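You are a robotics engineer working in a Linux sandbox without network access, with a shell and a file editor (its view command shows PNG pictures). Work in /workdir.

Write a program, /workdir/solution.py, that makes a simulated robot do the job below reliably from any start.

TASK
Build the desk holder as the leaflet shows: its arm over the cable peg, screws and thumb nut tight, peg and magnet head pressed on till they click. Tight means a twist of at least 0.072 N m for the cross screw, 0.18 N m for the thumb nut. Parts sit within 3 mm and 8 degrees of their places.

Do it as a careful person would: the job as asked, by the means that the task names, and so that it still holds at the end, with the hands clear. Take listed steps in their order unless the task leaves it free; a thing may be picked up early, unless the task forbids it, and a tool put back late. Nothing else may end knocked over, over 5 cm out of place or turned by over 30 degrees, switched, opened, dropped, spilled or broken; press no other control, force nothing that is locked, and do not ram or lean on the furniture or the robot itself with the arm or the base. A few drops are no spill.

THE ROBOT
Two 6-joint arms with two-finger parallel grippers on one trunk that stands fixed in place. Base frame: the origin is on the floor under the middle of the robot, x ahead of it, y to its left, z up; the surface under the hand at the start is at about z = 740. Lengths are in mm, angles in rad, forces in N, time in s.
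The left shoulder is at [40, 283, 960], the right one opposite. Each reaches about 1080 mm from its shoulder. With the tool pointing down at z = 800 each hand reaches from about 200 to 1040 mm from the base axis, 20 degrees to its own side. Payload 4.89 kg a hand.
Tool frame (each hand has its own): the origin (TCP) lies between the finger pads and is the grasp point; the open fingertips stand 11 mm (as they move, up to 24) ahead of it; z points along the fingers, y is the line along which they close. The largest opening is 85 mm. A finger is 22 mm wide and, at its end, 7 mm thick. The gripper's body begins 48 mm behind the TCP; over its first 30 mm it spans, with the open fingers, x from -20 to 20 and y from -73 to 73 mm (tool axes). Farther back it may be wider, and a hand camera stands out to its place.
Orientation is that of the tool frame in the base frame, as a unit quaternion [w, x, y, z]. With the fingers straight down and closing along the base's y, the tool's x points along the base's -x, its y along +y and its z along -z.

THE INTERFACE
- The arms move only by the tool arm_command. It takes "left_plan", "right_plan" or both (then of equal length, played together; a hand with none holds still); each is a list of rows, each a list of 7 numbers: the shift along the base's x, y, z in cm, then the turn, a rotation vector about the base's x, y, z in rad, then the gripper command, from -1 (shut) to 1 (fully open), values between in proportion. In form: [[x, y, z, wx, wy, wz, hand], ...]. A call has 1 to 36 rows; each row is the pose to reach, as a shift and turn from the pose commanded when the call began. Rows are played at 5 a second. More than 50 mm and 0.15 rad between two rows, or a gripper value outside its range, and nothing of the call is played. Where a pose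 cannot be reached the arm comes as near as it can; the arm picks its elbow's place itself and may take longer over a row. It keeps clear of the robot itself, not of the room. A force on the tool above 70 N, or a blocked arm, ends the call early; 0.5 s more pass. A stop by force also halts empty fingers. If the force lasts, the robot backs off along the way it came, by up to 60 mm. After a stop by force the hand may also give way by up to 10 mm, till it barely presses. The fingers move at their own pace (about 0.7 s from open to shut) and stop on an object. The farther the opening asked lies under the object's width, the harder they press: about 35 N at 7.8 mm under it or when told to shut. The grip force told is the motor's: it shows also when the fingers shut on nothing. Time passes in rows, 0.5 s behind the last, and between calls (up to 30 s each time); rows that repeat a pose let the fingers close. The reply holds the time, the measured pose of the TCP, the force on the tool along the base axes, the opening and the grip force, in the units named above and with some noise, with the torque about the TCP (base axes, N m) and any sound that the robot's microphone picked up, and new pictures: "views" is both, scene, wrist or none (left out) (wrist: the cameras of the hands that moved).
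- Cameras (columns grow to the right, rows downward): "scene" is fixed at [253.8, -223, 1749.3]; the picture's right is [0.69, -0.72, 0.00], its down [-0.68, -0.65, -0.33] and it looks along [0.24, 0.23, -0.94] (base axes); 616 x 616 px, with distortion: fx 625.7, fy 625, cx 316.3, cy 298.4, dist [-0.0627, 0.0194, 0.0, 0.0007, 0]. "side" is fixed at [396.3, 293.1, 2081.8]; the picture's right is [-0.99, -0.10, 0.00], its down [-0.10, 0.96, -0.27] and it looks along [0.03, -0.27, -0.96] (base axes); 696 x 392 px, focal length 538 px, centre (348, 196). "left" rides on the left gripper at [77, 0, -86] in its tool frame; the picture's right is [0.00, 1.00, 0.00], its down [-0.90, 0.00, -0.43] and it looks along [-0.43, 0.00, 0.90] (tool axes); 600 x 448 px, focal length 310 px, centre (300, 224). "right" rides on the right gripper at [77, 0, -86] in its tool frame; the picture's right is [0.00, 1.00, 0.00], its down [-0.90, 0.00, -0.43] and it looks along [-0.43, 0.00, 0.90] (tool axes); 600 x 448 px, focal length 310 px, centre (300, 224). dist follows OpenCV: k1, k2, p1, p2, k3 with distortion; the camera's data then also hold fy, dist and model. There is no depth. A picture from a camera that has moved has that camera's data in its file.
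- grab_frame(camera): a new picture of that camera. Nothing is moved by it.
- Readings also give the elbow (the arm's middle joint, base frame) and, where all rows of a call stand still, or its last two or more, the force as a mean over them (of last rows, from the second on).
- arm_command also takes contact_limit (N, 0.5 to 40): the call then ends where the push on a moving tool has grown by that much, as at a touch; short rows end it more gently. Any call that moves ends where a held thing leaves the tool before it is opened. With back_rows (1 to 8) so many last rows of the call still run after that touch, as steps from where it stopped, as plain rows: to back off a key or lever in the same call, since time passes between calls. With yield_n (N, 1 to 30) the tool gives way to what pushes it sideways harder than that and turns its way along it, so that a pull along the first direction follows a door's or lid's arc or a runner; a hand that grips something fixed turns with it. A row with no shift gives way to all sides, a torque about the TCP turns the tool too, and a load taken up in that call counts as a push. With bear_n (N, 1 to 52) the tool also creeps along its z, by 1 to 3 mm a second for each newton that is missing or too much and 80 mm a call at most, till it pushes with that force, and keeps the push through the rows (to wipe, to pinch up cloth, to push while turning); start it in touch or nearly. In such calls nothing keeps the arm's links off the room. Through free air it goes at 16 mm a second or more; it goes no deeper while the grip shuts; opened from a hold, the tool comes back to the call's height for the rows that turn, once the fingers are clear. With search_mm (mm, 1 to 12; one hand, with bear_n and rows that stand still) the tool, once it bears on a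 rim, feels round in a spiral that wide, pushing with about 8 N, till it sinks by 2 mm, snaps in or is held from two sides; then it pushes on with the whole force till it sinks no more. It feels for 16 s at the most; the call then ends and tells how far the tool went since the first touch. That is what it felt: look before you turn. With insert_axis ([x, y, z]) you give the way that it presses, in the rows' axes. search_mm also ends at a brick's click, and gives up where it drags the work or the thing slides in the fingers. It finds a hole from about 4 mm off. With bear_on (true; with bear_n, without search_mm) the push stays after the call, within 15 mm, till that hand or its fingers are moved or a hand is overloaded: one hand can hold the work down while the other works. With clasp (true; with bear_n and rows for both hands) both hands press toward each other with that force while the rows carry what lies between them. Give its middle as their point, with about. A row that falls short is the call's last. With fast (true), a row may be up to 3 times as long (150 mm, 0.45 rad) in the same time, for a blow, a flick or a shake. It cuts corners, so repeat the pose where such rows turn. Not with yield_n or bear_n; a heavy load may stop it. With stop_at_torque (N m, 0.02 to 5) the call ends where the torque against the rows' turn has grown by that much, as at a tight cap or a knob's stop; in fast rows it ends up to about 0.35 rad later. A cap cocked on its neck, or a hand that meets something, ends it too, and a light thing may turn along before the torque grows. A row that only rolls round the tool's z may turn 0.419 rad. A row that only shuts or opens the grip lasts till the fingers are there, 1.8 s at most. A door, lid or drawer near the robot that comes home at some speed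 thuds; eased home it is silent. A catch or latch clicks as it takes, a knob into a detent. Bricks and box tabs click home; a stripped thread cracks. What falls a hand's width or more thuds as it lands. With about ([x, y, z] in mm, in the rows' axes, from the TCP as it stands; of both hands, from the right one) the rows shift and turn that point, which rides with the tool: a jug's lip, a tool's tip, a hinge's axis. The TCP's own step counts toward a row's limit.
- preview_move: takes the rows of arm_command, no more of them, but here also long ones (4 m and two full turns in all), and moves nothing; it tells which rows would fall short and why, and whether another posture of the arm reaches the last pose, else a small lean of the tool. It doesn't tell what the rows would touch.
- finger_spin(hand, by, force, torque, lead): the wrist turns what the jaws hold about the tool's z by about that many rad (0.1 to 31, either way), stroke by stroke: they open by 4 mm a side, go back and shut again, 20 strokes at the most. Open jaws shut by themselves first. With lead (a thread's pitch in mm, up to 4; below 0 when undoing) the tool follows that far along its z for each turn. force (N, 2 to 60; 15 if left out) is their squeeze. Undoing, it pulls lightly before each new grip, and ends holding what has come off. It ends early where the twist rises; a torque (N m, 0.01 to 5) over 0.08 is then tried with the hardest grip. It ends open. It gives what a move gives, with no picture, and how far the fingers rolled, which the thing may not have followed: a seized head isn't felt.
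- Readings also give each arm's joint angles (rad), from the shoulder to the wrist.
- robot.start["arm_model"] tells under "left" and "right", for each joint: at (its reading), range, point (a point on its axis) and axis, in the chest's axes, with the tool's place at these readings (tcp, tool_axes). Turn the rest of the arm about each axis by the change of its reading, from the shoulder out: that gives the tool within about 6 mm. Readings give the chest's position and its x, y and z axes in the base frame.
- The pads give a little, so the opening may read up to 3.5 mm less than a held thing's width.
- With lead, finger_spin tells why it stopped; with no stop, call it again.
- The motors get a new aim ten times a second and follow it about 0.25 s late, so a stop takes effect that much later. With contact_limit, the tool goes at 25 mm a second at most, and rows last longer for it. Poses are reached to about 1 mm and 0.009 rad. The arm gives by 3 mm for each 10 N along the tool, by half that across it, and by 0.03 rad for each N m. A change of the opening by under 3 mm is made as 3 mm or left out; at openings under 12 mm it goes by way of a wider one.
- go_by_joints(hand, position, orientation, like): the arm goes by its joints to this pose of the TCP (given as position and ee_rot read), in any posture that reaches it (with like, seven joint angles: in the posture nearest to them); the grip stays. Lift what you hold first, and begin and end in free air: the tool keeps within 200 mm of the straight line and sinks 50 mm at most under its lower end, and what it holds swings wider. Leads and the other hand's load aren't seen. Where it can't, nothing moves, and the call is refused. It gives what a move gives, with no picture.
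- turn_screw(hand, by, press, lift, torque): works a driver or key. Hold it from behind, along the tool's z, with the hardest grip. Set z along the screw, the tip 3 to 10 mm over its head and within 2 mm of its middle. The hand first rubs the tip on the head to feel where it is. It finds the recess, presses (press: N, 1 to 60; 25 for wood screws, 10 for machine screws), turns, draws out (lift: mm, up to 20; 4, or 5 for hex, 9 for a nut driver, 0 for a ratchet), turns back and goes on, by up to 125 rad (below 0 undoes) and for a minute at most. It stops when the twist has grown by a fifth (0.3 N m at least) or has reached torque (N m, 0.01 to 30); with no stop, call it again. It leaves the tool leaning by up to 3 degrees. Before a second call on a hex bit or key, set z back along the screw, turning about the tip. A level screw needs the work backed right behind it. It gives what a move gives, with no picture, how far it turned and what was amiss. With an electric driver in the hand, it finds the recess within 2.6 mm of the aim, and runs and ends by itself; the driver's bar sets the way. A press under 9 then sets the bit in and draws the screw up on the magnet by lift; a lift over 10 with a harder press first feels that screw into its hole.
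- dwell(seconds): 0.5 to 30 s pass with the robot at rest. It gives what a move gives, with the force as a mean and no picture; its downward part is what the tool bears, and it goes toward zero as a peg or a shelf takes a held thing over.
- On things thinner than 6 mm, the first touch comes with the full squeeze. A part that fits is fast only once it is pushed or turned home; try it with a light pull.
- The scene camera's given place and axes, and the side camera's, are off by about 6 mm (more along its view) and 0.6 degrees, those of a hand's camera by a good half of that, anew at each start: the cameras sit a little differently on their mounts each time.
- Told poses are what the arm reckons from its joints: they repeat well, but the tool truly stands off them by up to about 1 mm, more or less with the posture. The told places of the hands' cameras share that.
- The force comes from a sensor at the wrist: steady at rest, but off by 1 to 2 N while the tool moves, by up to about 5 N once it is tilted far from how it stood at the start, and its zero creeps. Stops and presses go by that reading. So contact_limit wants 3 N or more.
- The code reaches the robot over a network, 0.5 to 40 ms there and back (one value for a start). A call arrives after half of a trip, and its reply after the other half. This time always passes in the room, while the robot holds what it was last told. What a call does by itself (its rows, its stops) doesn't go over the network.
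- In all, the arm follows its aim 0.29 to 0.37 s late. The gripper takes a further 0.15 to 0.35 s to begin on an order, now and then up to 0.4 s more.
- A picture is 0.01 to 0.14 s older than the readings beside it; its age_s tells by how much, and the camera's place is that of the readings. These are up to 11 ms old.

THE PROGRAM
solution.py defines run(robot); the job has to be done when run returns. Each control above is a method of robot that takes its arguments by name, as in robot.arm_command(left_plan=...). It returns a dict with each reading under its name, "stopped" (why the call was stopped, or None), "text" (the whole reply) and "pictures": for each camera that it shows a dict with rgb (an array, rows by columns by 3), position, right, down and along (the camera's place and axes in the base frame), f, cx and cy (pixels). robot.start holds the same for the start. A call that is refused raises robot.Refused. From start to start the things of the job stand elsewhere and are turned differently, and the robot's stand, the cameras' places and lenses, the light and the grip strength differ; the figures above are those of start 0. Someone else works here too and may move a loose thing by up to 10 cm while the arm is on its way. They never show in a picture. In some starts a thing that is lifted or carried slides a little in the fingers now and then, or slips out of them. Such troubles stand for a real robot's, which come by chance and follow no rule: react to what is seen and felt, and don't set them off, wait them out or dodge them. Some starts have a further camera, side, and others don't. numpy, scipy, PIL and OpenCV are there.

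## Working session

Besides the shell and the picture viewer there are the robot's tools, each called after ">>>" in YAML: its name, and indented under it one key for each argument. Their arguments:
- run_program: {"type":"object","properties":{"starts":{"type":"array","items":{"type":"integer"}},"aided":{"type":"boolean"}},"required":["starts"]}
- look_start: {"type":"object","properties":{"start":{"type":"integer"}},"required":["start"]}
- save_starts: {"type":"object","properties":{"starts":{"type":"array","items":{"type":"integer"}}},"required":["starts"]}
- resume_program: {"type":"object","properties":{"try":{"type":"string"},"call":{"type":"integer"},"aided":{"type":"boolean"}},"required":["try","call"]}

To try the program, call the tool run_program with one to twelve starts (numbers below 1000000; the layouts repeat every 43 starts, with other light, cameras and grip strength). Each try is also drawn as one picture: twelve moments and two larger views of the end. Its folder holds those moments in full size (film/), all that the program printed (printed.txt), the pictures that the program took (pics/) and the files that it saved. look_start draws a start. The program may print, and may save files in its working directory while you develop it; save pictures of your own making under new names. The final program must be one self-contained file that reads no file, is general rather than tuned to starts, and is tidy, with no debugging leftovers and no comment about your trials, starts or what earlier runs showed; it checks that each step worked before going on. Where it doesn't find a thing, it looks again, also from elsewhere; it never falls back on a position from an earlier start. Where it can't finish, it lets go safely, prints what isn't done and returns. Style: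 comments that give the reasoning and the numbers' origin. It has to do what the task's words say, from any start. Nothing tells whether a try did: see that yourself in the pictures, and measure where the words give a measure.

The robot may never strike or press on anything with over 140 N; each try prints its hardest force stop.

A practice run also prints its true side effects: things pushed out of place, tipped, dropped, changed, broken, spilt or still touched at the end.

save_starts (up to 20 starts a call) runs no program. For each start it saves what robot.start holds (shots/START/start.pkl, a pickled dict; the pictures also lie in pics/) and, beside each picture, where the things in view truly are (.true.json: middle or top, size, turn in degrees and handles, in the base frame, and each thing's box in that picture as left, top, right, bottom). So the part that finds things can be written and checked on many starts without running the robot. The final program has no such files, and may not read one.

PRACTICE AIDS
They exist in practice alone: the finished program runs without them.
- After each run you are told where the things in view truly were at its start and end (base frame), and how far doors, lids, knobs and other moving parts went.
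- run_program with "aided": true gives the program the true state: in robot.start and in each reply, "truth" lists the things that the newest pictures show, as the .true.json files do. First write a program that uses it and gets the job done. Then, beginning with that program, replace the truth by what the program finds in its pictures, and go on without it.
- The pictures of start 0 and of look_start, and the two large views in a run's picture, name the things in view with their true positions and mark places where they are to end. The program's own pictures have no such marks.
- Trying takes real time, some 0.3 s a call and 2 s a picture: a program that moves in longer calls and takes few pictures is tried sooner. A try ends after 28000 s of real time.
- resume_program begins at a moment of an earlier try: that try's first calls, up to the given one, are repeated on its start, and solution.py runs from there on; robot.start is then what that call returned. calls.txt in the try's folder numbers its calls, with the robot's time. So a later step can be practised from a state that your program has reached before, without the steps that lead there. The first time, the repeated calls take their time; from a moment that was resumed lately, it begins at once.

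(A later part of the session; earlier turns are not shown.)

>>> run_program:
  starts: [58,59,60,62,63]
  aided: true

```text
start 58: the program ran to its end; ended at 1091 s after 794 calls; force stops 0; side effects: none; picture: runs/037_start58/film.png
truly, at the start (base frame, mm): flanged column middle [644.0, 43.0, 815.0], turned -108.0 degrees; foot cover middle [441.0, 116.0, 759.0], turned 100.0 degrees; holder arm middle [610.0, -210.0, 773.0], turned -90.0 degrees; nylon washer middle [495.0, -210.0, 762.0], turned -90.0 degrees; cross screw middle [515.0, 90.0, 771.0], turned -90.0 degrees; cross screw middle [515.0, 40.0, 771.0], turned -90.0 degrees; thumb nut middle [393.0, -221.0, 759.0], turned 2.0 degrees; magnet head middle [564.0, -348.0, 761.0], turned -86.0 degrees; cable peg middle [656.0, -252.0, 764.0], turned -105.0 degrees; cross screwdriver middle [553.0, 178.0, 854.0], turned 81.0 degrees; weighted base middle [575.0, -80.0, 758.0], turned -90.0 degrees; desk holder pallet middle [535.0, -80.0, 781.0], turned -90.0 degrees; green-sealed box middle [648.0, 385.0, 807.0], turned -90.0 degrees; red-sealed box middle [706.0, 383.0, 807.0], turned -90.0 degrees; desk holder leaflet middle [844.0, -77.0, 873.0], turned -88.0 degrees; blue-sealed box middle [764.0, 385.0, 807.0], turned -90.0 degrees
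truly, at the end (base frame, mm): flanged column middle [600.0, -80.0, 824.0], turned -90.0 degrees; foot cover middle [441.0, 116.0, 759.0], turned 100.0 degrees; holder arm middle [434.0, -51.0, 765.0], turned -60.0 degrees; nylon washer middle [495.0, -210.0, 762.0], turned -90.0 degrees; cross screw middle [515.0, 90.0, 771.0], turned -90.0 degrees; cross screw middle [515.0, 40.0, 771.0], turned -90.0 degrees; thumb nut middle [416.0, -250.0, 759.0], turned -23.0 degrees; magnet head middle [515.0, -350.0, 761.0], turned -34.0 degrees; cable peg middle [654.0, -251.0, 762.0], turned -30.0 degrees; green-sealed box middle [648.0, 385.0, 807.0], turned -90.0 degrees
truly, parts that move: export carton back bottom flap turns from 90 (shut) to 0 (open) degrees: 0 at the start, 0 to 0 on the way, 0 at the end; export carton right bottom flap turns from 90 (shut) to 0 (open) degrees: -0 at the start, -0 to -0 on the way, -0 at the end; export carton front bottom flap turns from 90 (shut) to 0 (open) degrees: 0 at the start, 0 to 0 on the way, 0 at the end
The desk holder is built.

start 59: the program ran to its end; ended at 2189 s after 1440 calls; force stops 0; side effects: none; picture: runs/037_start59/film.png
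truly, at the start (base frame, mm): flanged column middle [474.0, 117.0, 815.0], turned -64.0 degrees; foot cover middle [568.0, 165.0, 759.0], turned 88.0 degrees; holder arm middle [510.0, -160.0, 773.0], turned -90.0 degrees; nylon washer middle [395.0, -160.0, 762.0], turned -90.0 degrees; cross screw middle [415.0, 90.0, 771.0], turned -90.0 degrees; thumb nut middle [325.0, 43.0, 759.0], turned 47.0 degrees; magnet head middle [344.0, -336.0, 761.0], turned 147.0 degrees; cable peg middle [433.0, -239.0, 764.0], turned 125.0 degrees; blue-sealed box middle [664.0, 435.0, 807.0], turned -90.0 degrees; red-sealed box middle [606.0, 433.0, 807.0], turned -90.0 degrees; orange-sealed box middle [722.0, 433.0, 807.0], turned -90.0 degrees; cross screwdriver middle [453.0, 228.0, 854.0], turned 81.0 degrees; green-sealed box middle [548.0, 435.0, 807.0], turned -90.0 degrees; ribbed foam stand middle [635.0, 435.0, 757.0], turned -90.0 degrees; weighted base middle [475.0, -30.0, 758.0], turned -90.0 degrees; desk holder pallet middle [435.0, -30.0, 781.0], turned -90.0 degrees
truly, at the end (base frame, mm): flanged column middle [500.0, -30.0, 824.0], turned -90.0 degrees; foot cover middle [568.0, 165.0, 759.0], turned 88.0 degrees; holder arm middle [330.0, -348.0, 760.0], turned -123.0 degrees; nylon washer middle [395.0, -160.0, 762.0], turned -90.0 degrees; thumb nut middle [355.0, 0.0, 759.0], turned 143.0 degrees; magnet head middle [315.0, -200.0, 761.0], turned -31.0 degrees; cable peg middle [435.0, -240.0, 764.0], turned 129.0 degrees; export carton back bottom flap middle [546.0, 685.0, 751.0], turned to 0.0 degrees (shut 90.0, open 0.0); green-sealed box middle [548.0, 435.0, 807.0], turned -90.0 degrees; red-sealed box middle [606.0, 433.0, 807.0],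 turned -90.0 degrees; export carton back wall middle [660.0, 685.0, 751.0], turned to 178.0 degrees (shut 90.0, open 0.0); blue-sealed box middle [664.0, 435.0, 807.0], turned -90.0 degrees; export carton front bottom flap middle [546.0, 835.0, 742.0], turned to 0.0 degrees (shut 90.0, open 0.0); export carton left bottom flap middle [550.0, 865.0, 748.0], turned to 0.0 degrees (shut 90.0, open 0.0)
truly, parts that move: export carton back bottom flap turns from 90 (shut) to 0 (open) degrees: 0 at the start, 0 to 0 on the way, 0 at the end; export carton right bottom flap turns from 90 (shut) to 0 (open) degrees: -0 at the start, -0 to -0 on the way, -0 at the end; export carton back wall turns from 90 (shut) to 0 (open) degrees: 178 at the start, 178 to 178 on the way, 178 at the end; export carton right wall turns from 90 (shut) to 0 (open) degrees: 2 at the start, 2 to 2 on the way, 2 at the end; export carton front bottom flap turns from 90 (shut) to 0 (open) degrees: 0 at the start, 0 to 0 on the way, 0 at the end; export carton left bottom flap turns from 90 (shut) to 0 (open) degrees: 0 at the start, 0 to 0 on the way, 0 at the end
Stopped
The desk holder is built.

start 60: the program ran to its end; ended at 1134 s after 837 calls; force stops 0; side effects: none; picture: runs/037_start60/film.png
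truly, at the start (base frame, mm): flanged column middle [616.0, 139.0, 815.0], turned -88.0 degrees; foot cover middle [379.0, 122.0, 759.0], turned -21.0 degrees; holder arm middle [560.0, -110.0, 773.0], turned -90.0 degrees; nylon washer middle [445.0, -110.0, 762.0], turned -90.0 degrees; cross screw middle [465.0, 190.0, 771.0], turned -90.0 degrees; cross screw middle [465.0, 140.0, 771.0], turned -90.0 degrees; thumb nut middle [379.0, 25.0, 759.0], turned -61.0 degrees; magnet head middle [460.0, -276.0, 761.0], turned 128.0 degrees; cable peg middle [396.0, 198.0, 764.0], turned 54.0 degrees; cross screwdriver middle [503.0, 278.0, 854.0], turned 81.0 degrees; green-sealed box middle [598.0, 485.0, 807.0], turned -90.0 degrees; red-sealed box middle [656.0, 483.0, 807.0], turned -90.0 degrees; blue-sealed box middle [714.0, 485.0, 807.0], turned -90.0 degrees; ribbed foam stand middle [685.0, 485.0, 757.0], turned -90.0 degrees; orange-sealed box middle [772.0, 483.0, 807.0], turned -90.0 degrees; desk holder leaflet middle [779.0, -61.0, 873.0], turned -95.0 degrees
truly, at the end (base frame, mm): flanged column middle [550.0, 20.0, 824.0], turned -90.0 degrees; foot cover middle [379.0, 122.0, 759.0], turned -21.0 degrees; holder arm middle [425.0, -250.0, 789.0], turned -151.0 degrees; nylon washer middle [445.0, -110.0, 762.0], turned -90.0 degrees; cross screw middle [465.0, 190.0, 771.0], turned -90.0 degrees; cross screw middle [465.0, 140.0, 771.0], turned -90.0 degrees; thumb nut middle [365.0, 30.0, 759.0], turned -82.0 degrees; magnet head middle [485.0, -150.0, 761.0], turned 109.0 degrees; cable peg middle [365.0, -91.0, 764.0], turned 55.0 degrees; green-sealed box middle [598.0, 485.0, 807.0], turned -90.0 degrees; red-sealed box middle [656.0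, 483.0, 807.0], turned -90.0 degrees; blue-sealed box middle [714.0, 485.0, 807.0], turned -90.0 degrees; cross screwdriver middle [503.0, 279.0, 854.0], turned 81.0 degrees
truly, parts that move: export carton back bottom flap turns from 90 (shut) to 0 (open) degrees: 0 at the start, 0 to 0 on the way, 0 at the end; export carton right bottom flap turns from 90 (shut) to 0 (open) degrees: -0 at the start, -0 to -0 on the way, -0 at the end
The desk holder is built.

start 62: the program ran to its end; ended at 2530 s after 1678 calls; force stops 0; side effects: none; picture: runs/037_start62/film.png
truly, at the start (base frame, mm): flanged column middle [681.0, 244.0, 815.0], turned 46.0 degrees; foot cover middle [632.0, 139.0, 759.0], turned -164.0 degrees; holder arm middle [660.0, -110.0, 773.0], turned -90.0 degrees; nylon washer middle [545.0, -110.0, 762.0], turned -90.0 degrees; cross screw middle [565.0, 190.0, 771.0], turned -90.0 degrees; cross screw middle [565.0, 140.0, 771.0], turned -90.0 degrees; thumb nut middle [448.0, -219.0, 759.0], turned 95.0 degrees; magnet head middle [615.0, -210.0, 761.0], turned 18.0 degrees; cable peg middle [447.0, -22.0, 764.0], turned -117.0 degrees; cross screwdriver middle [603.0, 278.0, 854.0], turned 81.0 degrees; weighted base middle [625.0, 20.0, 758.0], turned -90.0 degrees; desk holder pallet middle [585.0, 20.0, 781.0], turned -90.0 degrees; desk holder leaflet middle [910.0, -49.0, 873.0], turned -100.0 degrees; green-sealed box middle [698.0, 485.0, 807.0], turned -90.0 degrees
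truly, at the end (base frame, mm): flanged column middle [650.0, 20.0, 824.0], turned 90.0 degrees; foot cover middle [632.0, 139.0, 759.0], turned -164.0 degrees; holder arm middle [451.0, -122.0, 789.0], turned 59.0 degrees; nylon washer middle [545.0, -110.0, 762.0], turned -90.0 degrees; cross screw middle [565.0, 190.0, 771.0], turned -90.0 degrees; cross screw middle [565.0, 140.0, 771.0], turned -90.0 degrees; thumb nut middle [465.0, -250.0, 759.0], turned -113.0 degrees; magnet head middle [564.0, -211.0, 761.0], turned -28.0 degrees; cable peg middle [506.0, 10.0, 762.0], turned 1.0 degrees; green-sealed box middle [698.0, 485.0, 807.0], turned -90.0 degrees
Stopped
The desk holder is built.

start 63: the program ran to its end; ended at 1049 s after 765 calls; force stops 0; side effects: none; picture: runs/037_start63/film.png
truly, at the start (base frame, mm): flanged column middle [385.0, 131.0, 815.0], turned -77.0 degrees; foot cover middle [369.0, 367.0, 759.0], turned -3.0 degrees; holder arm middle [560.0, -10.0, 773.0], turned -90.0 degrees; nylon washer middle [445.0, -10.0, 762.0], turned -90.0 degrees; cross screw middle [465.0, 290.0, 771.0], turned -90.0 degrees; cross screw middle [465.0, 240.0, 771.0], turned -90.0 degrees; thumb nut middle [377.0, -157.0, 759.0], turned -148.0 degrees; magnet head middle [522.0, -90.0, 761.0], turned 103.0 degrees; cable peg middle [567.0, 333.0, 764.0], turned 15.0 degrees; cross screwdriver middle [503.0, 378.0, 854.0], turned 81.0 degrees; green-sealed box middle [598.0, 585.0, 807.0], turned -90.0 degrees; red-sealed box middle [656.0, 583.0, 807.0], turned -90.0 degrees; desk holder leaflet middle [777.0, 78.0, 873.0], turned -91.0 degrees; weighted base middle [525.0, 120.0, 758.0], turned -90.0 degrees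; desk holder pallet middle [485.0, 120.0, 781.0], turned -90.0 degrees; blue-sealed box middle [714.0, 585.0, 807.0], turned -90.0 degrees
truly, at the end (base frame, mm): flanged column middle [550.0, 120.0, 824.0], turned -90.0 degrees; foot cover middle [369.0, 367.0, 759.0], turned -3.0 degrees; holder arm middle [366.0, -50.0, 789.0], turned -179.0 degrees; nylon washer middle [445.0, -10.0, 762.0], turned -90.0 degrees; cross screw middle [465.0, 290.0, 771.0], turned -90.0 degrees; cross screw middle [465.0, 240.0, 771.0], turned -90.0 degrees; thumb nut middle [405.0, -151.0, 759.0], turned 143.0 degrees; magnet head middle [465.0, -110.0, 761.0], turned -94.0 degrees; cable peg middle [605.0, 270.0, 762.0], turned -30.0 degrees; green-sealed box middle [598.0, 585.0, 807.0], turned -90.0 degrees; cross screwdriver middle [503.0, 378.0, 854.0], turned 81.0 degrees; red-sealed box middle [656.0, 583.0, 807.0], turned -90.0 degrees; blue-sealed box middle [714.0, 585.0, 807.0], turned -90.0 degrees; export carton right bottom flap middle [600.0, 805.0, 744.0], turned to -0.0 degrees (shut 90.0, open 0.0); ribbed foam stand middle [685.0, 585.0, 757.0], turned -90.0 degrees; export carton back bottom flap middle [596.0, 835.0, 751.0], turned to 0.0 degrees (shut 90.0, open 0.0)
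truly, parts that move: export carton right bottom flap turns from 90 (shut) to 0 (open) degrees: -0 at the start, -0 to -0 on the way, -0 at the end; export carton back bottom flap turns from 90 (shut) to 0 (open) degrees: 0 at the start, 0 to 0 on the way, 0 at the end
The desk holder is built.
```

```bash
cd /workdir && ls runs | tail -20 && grep "PRINT Stopped" runs/037_*/log.txt; wc -l src/*.py
```

```text
035_start52
035_start53
035_start55
036_start56
036_start58
036_start59
036_start60
036_start61
036_start62
036_start63
036_start64
036_start65
036_start66
036_start67
036_start68
037_start58
037_start59
037_start60
037_start62
037_start63
runs/037_start59/log.txt: 1666 PRINT Stopped arm it failed each time shut 24.1
runs/037_start62/log.txt: 2018 PRINT Stopped arm the arm was not found shut 0.0
   214 src/a_geometry.py
   162 src/b_things.py
   441 src/c_vision.py
   189 src/d_hand.py
   500 src/e_bench.py
   507 src/f_job.py
  2013 total
```

```bash
cd /workdir && cat src/a_geometry.py src/b_things.py
```

```text
"""Builds the desk holder with the two arms, guided by the hand cameras and by touch.

Lengths are in mm.  Unless said otherwise, poses (4 x 4 matrices) are in the pallet's frame: origin in the
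middle of the mat, x away from the robot, y to its left, z up.  The sizes of the parts, the pallet and the
gripper are those of the task's text or were measured in hand-camera pictures.
"""
import copy
import heapq
import itertools
from contextlib import suppress
from dataclasses import dataclass, field, replace
from functools import lru_cache

import cv2
import numpy as np
from scipy.optimize import least_squares
from scipy.spatial.transform import Rotation

X, Y, Z = np.eye(3)
inv = np.linalg.inv
norm = np.linalg.norm


class GiveUp(Exception):
    """The job cannot be finished."""


class Retry(Exception):
    """This attempt at a step failed; the step starts over with a new look."""


class NoWay(Retry):
    """The hand can't get to a pose; it hasn't moved."""


# ---------------------------------------------------------------- geometry

def shift(x, y=None, z=None):
    """The pose of a shift by a vector or by three numbers."""
    pose = np.eye(4)
    pose[:3, 3] = x if y is None else (x, y, z)
    return pose


def screw_motion(six):
    """The pose of a shift (first three numbers) and a rotation vector (last three)."""
    pose = shift(six[:3])
    pose[:3, :3] = cv2.Rodrigues(np.array(six[3:], float))[0]
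    return pose


def turn(axis, degrees):
    return screw_motion(np.r_[0, 0, 0, np.radians(degrees) * np.asarray(axis)])


def turned_about(point, six):
    """Like screw_motion, with the rotation about the given point."""
    return shift(point) @ screw_motion(six) @ shift(-point)


def rotation_vector(pose):
    return Rotation.from_matrix(pose[:3, :3]).as_rotvec()


def apply(pose, points):
    return np.asarray(points, float) @ pose[:3, :3].T + pose[:3, 3]


def unit(vectors):
    return vectors / np.maximum(norm(vectors, axis=-1, keepdims=True), 1e-9)


def degrees_between(a, b):
    return np.degrees(np.arccos(np.clip(a @ b, -1, 1)))


def swing(a, b):
    """The shortest turn that takes the direction a to b."""
    return turn(unit(np.cross(a, b)), degrees_between(a, b))


def raised(pose, height):
    return shift(0, 0, height) @ pose


def wrap(angle):
    return (angle + np.pi) % (2 * np.pi) - np.pi


def grid(xs, ys, zs):
    return np.stack(np.meshgrid(xs, ys, zs, indexing="ij"), -1).reshape(-1, 3).astype(float)


def circle(radius, z, x=0.0, y=0.0):
    """Edge samples of a level circle.  An edge sample is a point and the piece of edge that it stands for."""
    count = int(np.clip(3 * radius, 12, 48))
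    angles = np.arange(count) * 2 * np.pi / count
    out = np.c_[np.cos(angles), np.sin(angles), np.zeros(count)]
    return np.c_[radius * out + (x, y, z), np.cross(Z, out) * 2 * np.pi * radius / count]


def line(a, b):
    count = int(np.clip(norm(b - a) / 2.5, 2, 14))
    step = (b - a) / count
    return np.c_[a + np.outer(np.arange(count) + 0.5, step), np.tile(step, (count, 1))]


def rectangle(half_x, half_y, z, x=0.0):
    corners = np.array([(x + half_x * a, half_y * b, z) for a, b in ((1, 1), (-1, 1), (-1, -1), (1, -1))])
    return np.vstack([line(corners[i - 1], corners[i]) for i in range(4)])


def moved_samples(pose, samples):
    return np.c_[apply(pose, samples[:, :3]), samples[:, 3:] @ pose[:3, :3].T]


class Solid:
    """A box, or a cylinder along its own z."""

    def __init__(self, is_round, middle, half):
        self.is_round, self.pose, self.half = is_round, shift(middle), np.array(half, float)
        a, b, c = self.half
        if is_round:
            self.rims = np.vstack([circle(a, -c), circle(a, c)])
        else:
            posts = [line(corner - c * Z, corner + c * Z) for corner in grid((-a, a), (-b, b), [0])]
            self.rims = np.vstack([rectangle(a, b, -c), rectangle(a, b, c)] + posts)

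    def at(self, pose):
        moved = copy.copy(self)
        moved.pose = pose @ self.pose
        return moved

    def local(self, points):
        return (points - self.pose[:3, 3]) @ self.pose[:3, :3]

    def entry(self, starts, ends, grow=0.0):
        """The share of the way from starts to ends at which each line enters the solid; inf if it misses."""
        start = self.local(np.atleast_2d(starts))
        way = self.local(ends) - start + 1e-9
        half = self.half + grow
        low, high = (-half - start) / way, (half - start) / way
        first, last = np.minimum(low, high).max(1), np.maximum(low, high).min(1)
        if self.is_round:
            a = (way[:, :2] ** 2).sum(1)
            b = (way[:, :2] * start[:, :2]).sum(1) / a
            square = b * b - ((start[:, :2] ** 2).sum(1) - half[0] ** 2) / a
            root = np.sqrt(np.maximum(square, 0))
            first, last = np.maximum(first, -b - root), np.minimum(last, -b + root)
        return np.where((first < last) & (last > 0), first, np.inf)

    def edges(self, eye):
        """Edge samples, with a cylinder's two outlines as seen from the eye."""
        samples = [self.rims]
        radius, _, height = self.half
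        x, y, _ = self.local(eye)
        if self.is_round and np.hypot(x, y) > radius:
            for side in (-1, 1):
                angle = np.arctan2(y, x) + side * np.arccos(radius / np.hypot(x, y))
                point = radius * np.array([np.cos(angle), np.sin(angle), 0])
                samples.append(line(point - height * Z, point + height * Z))
        return moved_samples(self.pose, np.vstack(samples))

    def skin(self, spacing):
        """Points all over the surface."""
        cube = grid(*[np.linspace(-1, 1, int(2 * h / spacing) + 2) for h in self.half])
        cube = cube[np.abs(cube).max(1) == 1]
        if self.is_round:
            cube[:, :2] = unit(cube[:, :2]) * np.abs(cube[:, :2]).max(1, keepdims=True)
        return apply(self.pose, cube * self.half)


def box(xs, ys, zs):
    ends = np.array([xs, ys, zs], float)
    return Solid(False, ends.mean(1), np.abs(ends[:, 1] - ends[:, 0]) / 2)


def rod(radius, z0, z1, x=0.0, y=0.0, rims=True):
    """An upright cylinder; without rims it is a stretch of a smooth body."""
    solid = Solid(True, (x, y, (z0 + z1) / 2), (radius, radius, (z1 - z0) / 2))
    if not rims:
        solid.rims = solid.rims[:0]
    return solid


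def distances(solids, points, far=30.0):
    """Each point's distance from the nearest solid, counted up to far; below zero inside one."""
    poses, halves, is_round = (np.array(column) for column in zip(*((s.pose, s.half, s.is_round) for s in solids)))

    def table(chosen, spots):
        local = poses[chosen, :3, :3].transpose(0, 2, 1) @ (spots.T - poses[chosen, :3, 3:])
        x, y, z = (np.abs(local) - halves[chosen, :, None]).transpose(1, 0, 2)
        radial = np.sqrt(local[:, 0] ** 2 + local[:, 1] ** 2) - halves[chosen, :1]
        x, y = np.where(is_round[chosen, None], radial, x), np.where(is_round[chosen, None], -np.inf, y)
        outside = np.sqrt(sum(np.maximum(beyond, 0) ** 2 for beyond in (x, y, z)))
        return outside + np.minimum(np.maximum(np.maximum(x, y), z), 0)

    middle = points.mean(0, keepdims=True)
    near = table(slice(None), middle)[:, 0] < norm(points - middle, axis=1).max() + far
    return table(near, points).min(0, initial=far)


def hidden(solids, points, eye, grow=0.0):
    """Which points lie behind a solid as seen from the eye."""
    behind = np.zeros(len(points), bool)
    rays = unit(points - eye)
    for solid in solids:
        middle = solid.pose[:3, 3] - eye
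        near = middle @ middle - (rays @ middle) ** 2 < ((solid.half + grow) ** 2).sum()
        if near.any():
            behind[near] |= solid.entry(eye, points[near], grow) < 1
    return behind


# ---------------------------------------------------------------- the parts, the bench and the gripper

class Shape:
    """A kind of part.  Its frame has the origin at its foot, on the axis along which it is put in, and z up."""

    def __init__(self, solids, marks=(), colour="light", symmetry=0, rests=(), leans=(), grips=(), showy=None,
                 balance=None, slop=0.0):
        self.solids = solids
        self.marks = np.vstack([np.zeros((0, 6)), *marks])    # edges on its faces, such as holes
        self.colour = colour
        self.symmetry = symmetry        # it looks the same after so many degrees about z; 0: after any turn
        self.spins = [turn(Z, angle) for angle in range(0, 360, symmetry or 15)]
        self.rests = rests              # the ways it can lie on level ground, apart from a turn about the vertical
        self.leans = leans              # further ways in which it may lean on an edge
        self.grips = grips
        self.slop = slop                # how far its true outline may lie from that of the solids
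        low, high = np.percentile(np.vstack([s.skin(50) for s in solids]), (0, 100), axis=0)
        self.middle, self.size = (low + high) / 2, high - low
        self.showy = self.middle if showy is None else showy    # where its colour shows most
        self.balance = self.middle if balance is None else balance
        self.skin = np.vstack([s.skin(np.clip(self.size.max() / 8, 3, 7)) for s in solids])

    def at(self, pose):
        return [solid.at(pose) for solid in self.solids]

    def flipped(self, pose):
        """The pose with the part upside down and its main body in the same place: the two look much alike."""
        return pose @ turned_about(np.array(self.grips[0].point), (0, 0, 0, np.pi, 0, 0))

    def grounded(self, pose):
        """The pose, shifted so that the part rests on the ground with its middle over the origin."""
        return shift(*-apply(pose, self.middle)[:2], -apply(pose, self.skin)[:, 2].min()) @ pose

    def edges(self, pose, eye):
        """The edge samples that the part itself doesn't hide."""
        eye = apply(inv(pose), eye)
        samples = np.vstack([self.marks] + [solid.edges(eye) for solid in self.solids])
        samples = samples[~hidden(self.solids, samples[:, :3], eye, -0.15)]
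        return apply(pose, samples[:, :3]), samples[:, 3:] @ pose[:3, :3].T


@dataclass
class Grip:
    """A place where a part can be gripped."""
    point: tuple        # between the pads, in the part's frame
    width: float
    past: float         # how far the fingertips reach past the point
    cost: float = 0.0   # 0 for the best place
    flat: bool = False  # the jaws must close along the part's y; otherwise along any diameter
    give: float = 3.5   # the opening may read this much less than the width
    makeshift: bool = False     # good only for moving the part to where it can be gripped better

    def spin(self, degrees):
        """A turn about the part's z through the grip point."""
        return turned_about(np.array(self.point), (0, 0, 0, 0, 0, np.radians(degrees)))


def tilts(*degrees):
    return [turn(Y, angle) for angle in degrees]


def rolls(*degrees):
    return [turn(X, angle) for angle in degrees]


ASLANT = tilts(18, 36, 54, 72, 108, 126, 144, 162)

PEG = Shape([rod(4, 0, 7), rod(10, 7, 11), rod(6.3, 11, 15), rod(10, 15, 22), rod(8, 22, 24, rims=False)],
            [circle(8, 24)], "orange", rests=tilts(0, 90, 180), leans=ASLANT,
            grips=[Grip((0, 0, 15), 20, 7), Grip((0, 0, 18), 20, 1.5, 6), Grip((0, 0, 13.5), 20, 1.2, 12)])
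COLUMN = Shape([box((-12, 12), (-38, 38), (0, 5)), rod(9, 5, 105), box((-5.5, 5.5), (-5.5, 5.5), (105, 114)),
                rod(3, 114, 126)],
               [circle(2.8, z, 0, y) for y in (-29, 29) for z in (0, 5)], symmetry=180,
               rests=tilts(0, 92) + rolls(106), leans=tilts(8, 84, 100) + rolls(8),
               showy=(0, 0, 10), balance=(0, 0, 45),
               grips=[Grip((0, 0, 92), 18, 16), Grip((0, 0, 70), 18, 8, 4), Grip((0, 0, 45), 18, 8, 8)])
SCREW = Shape([rod(2.2, 0, 9.7), rod(4.45, 9.7, 13.2), rod(3.8, 13.2, 14, rims=False)],
              [circle(3.8, 14), circle(2.8, 14)], rests=tilts(0, 75, 180), leans=tilts(45, 95, 115),
              grips=[Grip((0, 0, 12), 9.2, 3), Grip((0, 0, 12), 9.2, 2, 25)])
# The driver's handle is a rounded square of 31 by 34; it is gripped on its flats.
DRIVER = Shape([rod(1.5, 0, 4)] + [rod(radius, z0, z1, rims=False) for radius, z0, z1 in
                                   ((3, 4, 104), (12.7, 104, 130), (14.3, 130, 143), (16, 143, 198), (11, 198, 204))],
               [circle(12.7, 108), circle(12.7, 127.5), circle(16, 187.5)], "orange", 180, tilts(85), tilts(78, 92),
               [Grip((0, 0, 172), 30.5, 20, 0, True), Grip((0, 0, 150), 30.5, 12, 5, True)],
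               showy=(0, 0, 195), balance=(0, 0, 140), slop=1.5)
COVER = Shape([box((-43.5, 43.5), (-17.5, 17.5), (0, 14))], [circle(9.5, 14), rectangle(41.5, 15.5, 0)], "blue", 180,
              rests=rolls(0, 90, 180), leans=rolls(18, 162) + tilts(10, 90, 170),
              grips=[Grip((x, 0, 9), 35, 2.5, abs(x) / 5, True) for x in (0, -14, 14, -24, 24, -33, 33)])
ARM = Shape([box((-12, 12), (-12, 12), (0, 10)), box((-63, -12), (-10, 10), (0, 10)), rod(5, 10, 26, -53)],
            [rectangle(6, 6, 0), rectangle(6, 6, 10)], symmetry=360,
            rests=tilts(0, 166) + rolls(90, -90), leans=tilts(-12, 12, 153, 180) + rolls(-115, -65, -25, 25, 65, 115),
            grips=[Grip((0, 0, 5), 24, 4, 0, True), Grip((-30, 0, 5), 20, 4, 12, True),
                   Grip((-53, 0, 19), 10, 4, 70, makeshift=True), Grip((-53, 0, 23), 10, 4, 75, makeshift=True)])
WASHER = Shape([rod(11, 0, 4)], [circle(3.3, 0), circle(3.3, 4)], rests=tilts(0), leans=tilts(18, 36, 54, 72, 90),
               grips=[Grip((0, 0, 2), 22, 2.2), Grip((0, 0, 2), 22, 1.2, 8), Grip((0, 0, 3), 22, 0.9, 20)])
NUT = Shape([rod(8, 0, 4), rod(13.7, 4, 14)], [circle(3, 0), circle(3, 14)], "dark",
            rests=tilts(0, 90, 180), leans=ASLANT,
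            grips=[Grip((0, 0, 9), 27, 6), Grip((0, 0, 9), 27, 3, 6), Grip((0, 0, 10), 27, 1.5, 16)])
HEAD = Shape([rod(9, 0, 9), rod(27.7, 9.3, 16.5), rod(26.5, 16.5, 17.5, rims=False)],
             [circle(5, 0), circle(4.3, 17.5), circle(15.8, 17.5)], "dark", rests=tilts(0, 90, 180), leans=ASLANT,
             grips=[Grip((0, 0, 13), 55.5, 7), Grip((0, 0, 13), 55.5, 3.5, 6), Grip((0, 0, 10), 55.5, 2, 14)])

# The base, in its own frame, and the places of the parts on it.
BASE = Shape([box((-48, 48), (-50, 50), (8, 9))],
             [circle(4.35, 9, -28), circle(2.5, 9, 25, -29), circle(2.5, 9, 25, 29)], "dark", 360)
BASE_IN_NEST = shift(40, 0, 0)

TABLE_Z = -12.0
PALLET = box((-160, 160), (-310, 310), (TABLE_Z, 0))
FLOORS = [PALLET, box((-200, 600), (-390, 1500), (-60, TABLE_Z))]
NEST = [box((-28, 108), (-70, 70), (0, 7.2)), box((-8.5, 88.5), (-50.5, 50.5), (7, 9)),     # with the base in it
        box((50, 80), (-41, 41), (9, 12))]                                                  # and the pocket's rim
TUBES = (-20, 120, 22), (-20, 170, 22)      # the mouths of the tubes that the screws stand in
MOUTH = Shape([rod(4.5, -0.5, 0)], [circle(2.7, 0)])
RESTS = [rod(12.5, 0, 7, -100, -60), rod(20.5, 0, 9, 70, -230),                  # two empty rings
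         rod(7, 0, 8, -40, -130),                                                # the washer's rest
         *(box((x - 5, x + 5), (-136.6, -122.6), (0, 8)) for x in (40, 88.3)),   # the arm's
         *(rod(4.5, 0, z, x, y) for x, y, z in TUBES),
         rod(16, 0, 70, 19.5, 255)]                                              # the driver's holder
FIXTURES = NEST + RESTS
# The rack of boxes and the shelf, drawn large enough for any place of the pallet.
ROOM = [box((60, 340), (365, 570), (TABLE_Z, 125)), box((265, 600), (-340, 1500), (730, 1100))]

# The white labels on the mat: x and y of the middle and the width along y.
LABELS = np.array([(-124.8, -59.1, 55.5), (-66.2, -217.1, 55.5), (-63.3, -128.05, 39), (19.65, -128.25, 22.7),
                   (24.55, -226.85, 67), (-128.65, 158.15, 60.5), (-43.8, 143.45, 38.8), (41.05, 148.2, 38.8)])
LABEL_HEIGHT, LABEL_Z = 10.5, 0.3
PRINT = [box((x - 5.3, x + 5.3), (y - w / 2, y + w / 2), (-1, 0)) for x, y, w in LABELS]
PRINT += [box((130, 148.7), (140.5, 255.7), (-1, 0)), box((-2.5, 2.5), (-43, -17), (8, 9))]     # title; on the base
RIM = ([box((side * 158, side * 160), (-310, 310), (TABLE_Z, 0)) for side in (-1, 1)]      # the pallet's pale edge
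       + [box((-160, 160), (side * 308, side * 310), (TABLE_Z, 0)) for side in (-1, 1)])

# The leaflet, from the middle of its lower edge: a card that leans back.
LEAFLET = box((0, 15), (-215, 215), (0, 300)).at(turn(Y, 27))

CAMERA = np.array([77, 0, -86])     # in the tool frame


def finger_reach(opening):
    """How far the fingertips stand ahead of the TCP: they swing on links of 57 mm."""
    return np.sqrt(57.15 ** 2 - (opening / 2 - 5.2) ** 2) - 32.3


def gripper(opening):
    """The gripper in the tool frame: its solids, each with the gap that it should keep from other things."""
    half, tip = opening / 2, finger_reach(opening)
    pieces = [(box((-20, 20), (-60 - 0.3 * half, 60 + 0.3 * half), (-103, -48)), 3), (rod(39, -320, -103), 6),
              (box((30, 101), (-17, 17), (-128, -82)), 6), (box((-57, -30), (-20, 20), (-120, -82)), 6)]
    for side in (-1, 1):
        pieces.append((box((-11, 11), (side * half, side * (half + 7.5)), (tip - 38, tip)), 0.7))
        pieces.append((box((-9, 9), (side * (half + 7), side * (half + 14)), (tip - 38, tip - 5.5)), 0.7))
        pieces.append((box((-19, 19), (side * (half - 2), side * (half + 32)), (-48, tip - 37)), 2))
    return pieces


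@lru_cache
def gripper_skin(opening):
    """Points all over the gripper, and the gap that each should keep."""
    skins = [(solid.skin(3 + 1.6 * gap), gap) for solid, gap in gripper(opening)]
    return np.vstack([skin for skin, _ in skins]), np.concatenate([np.full(len(skin), gap) for skin, gap in skins])
```

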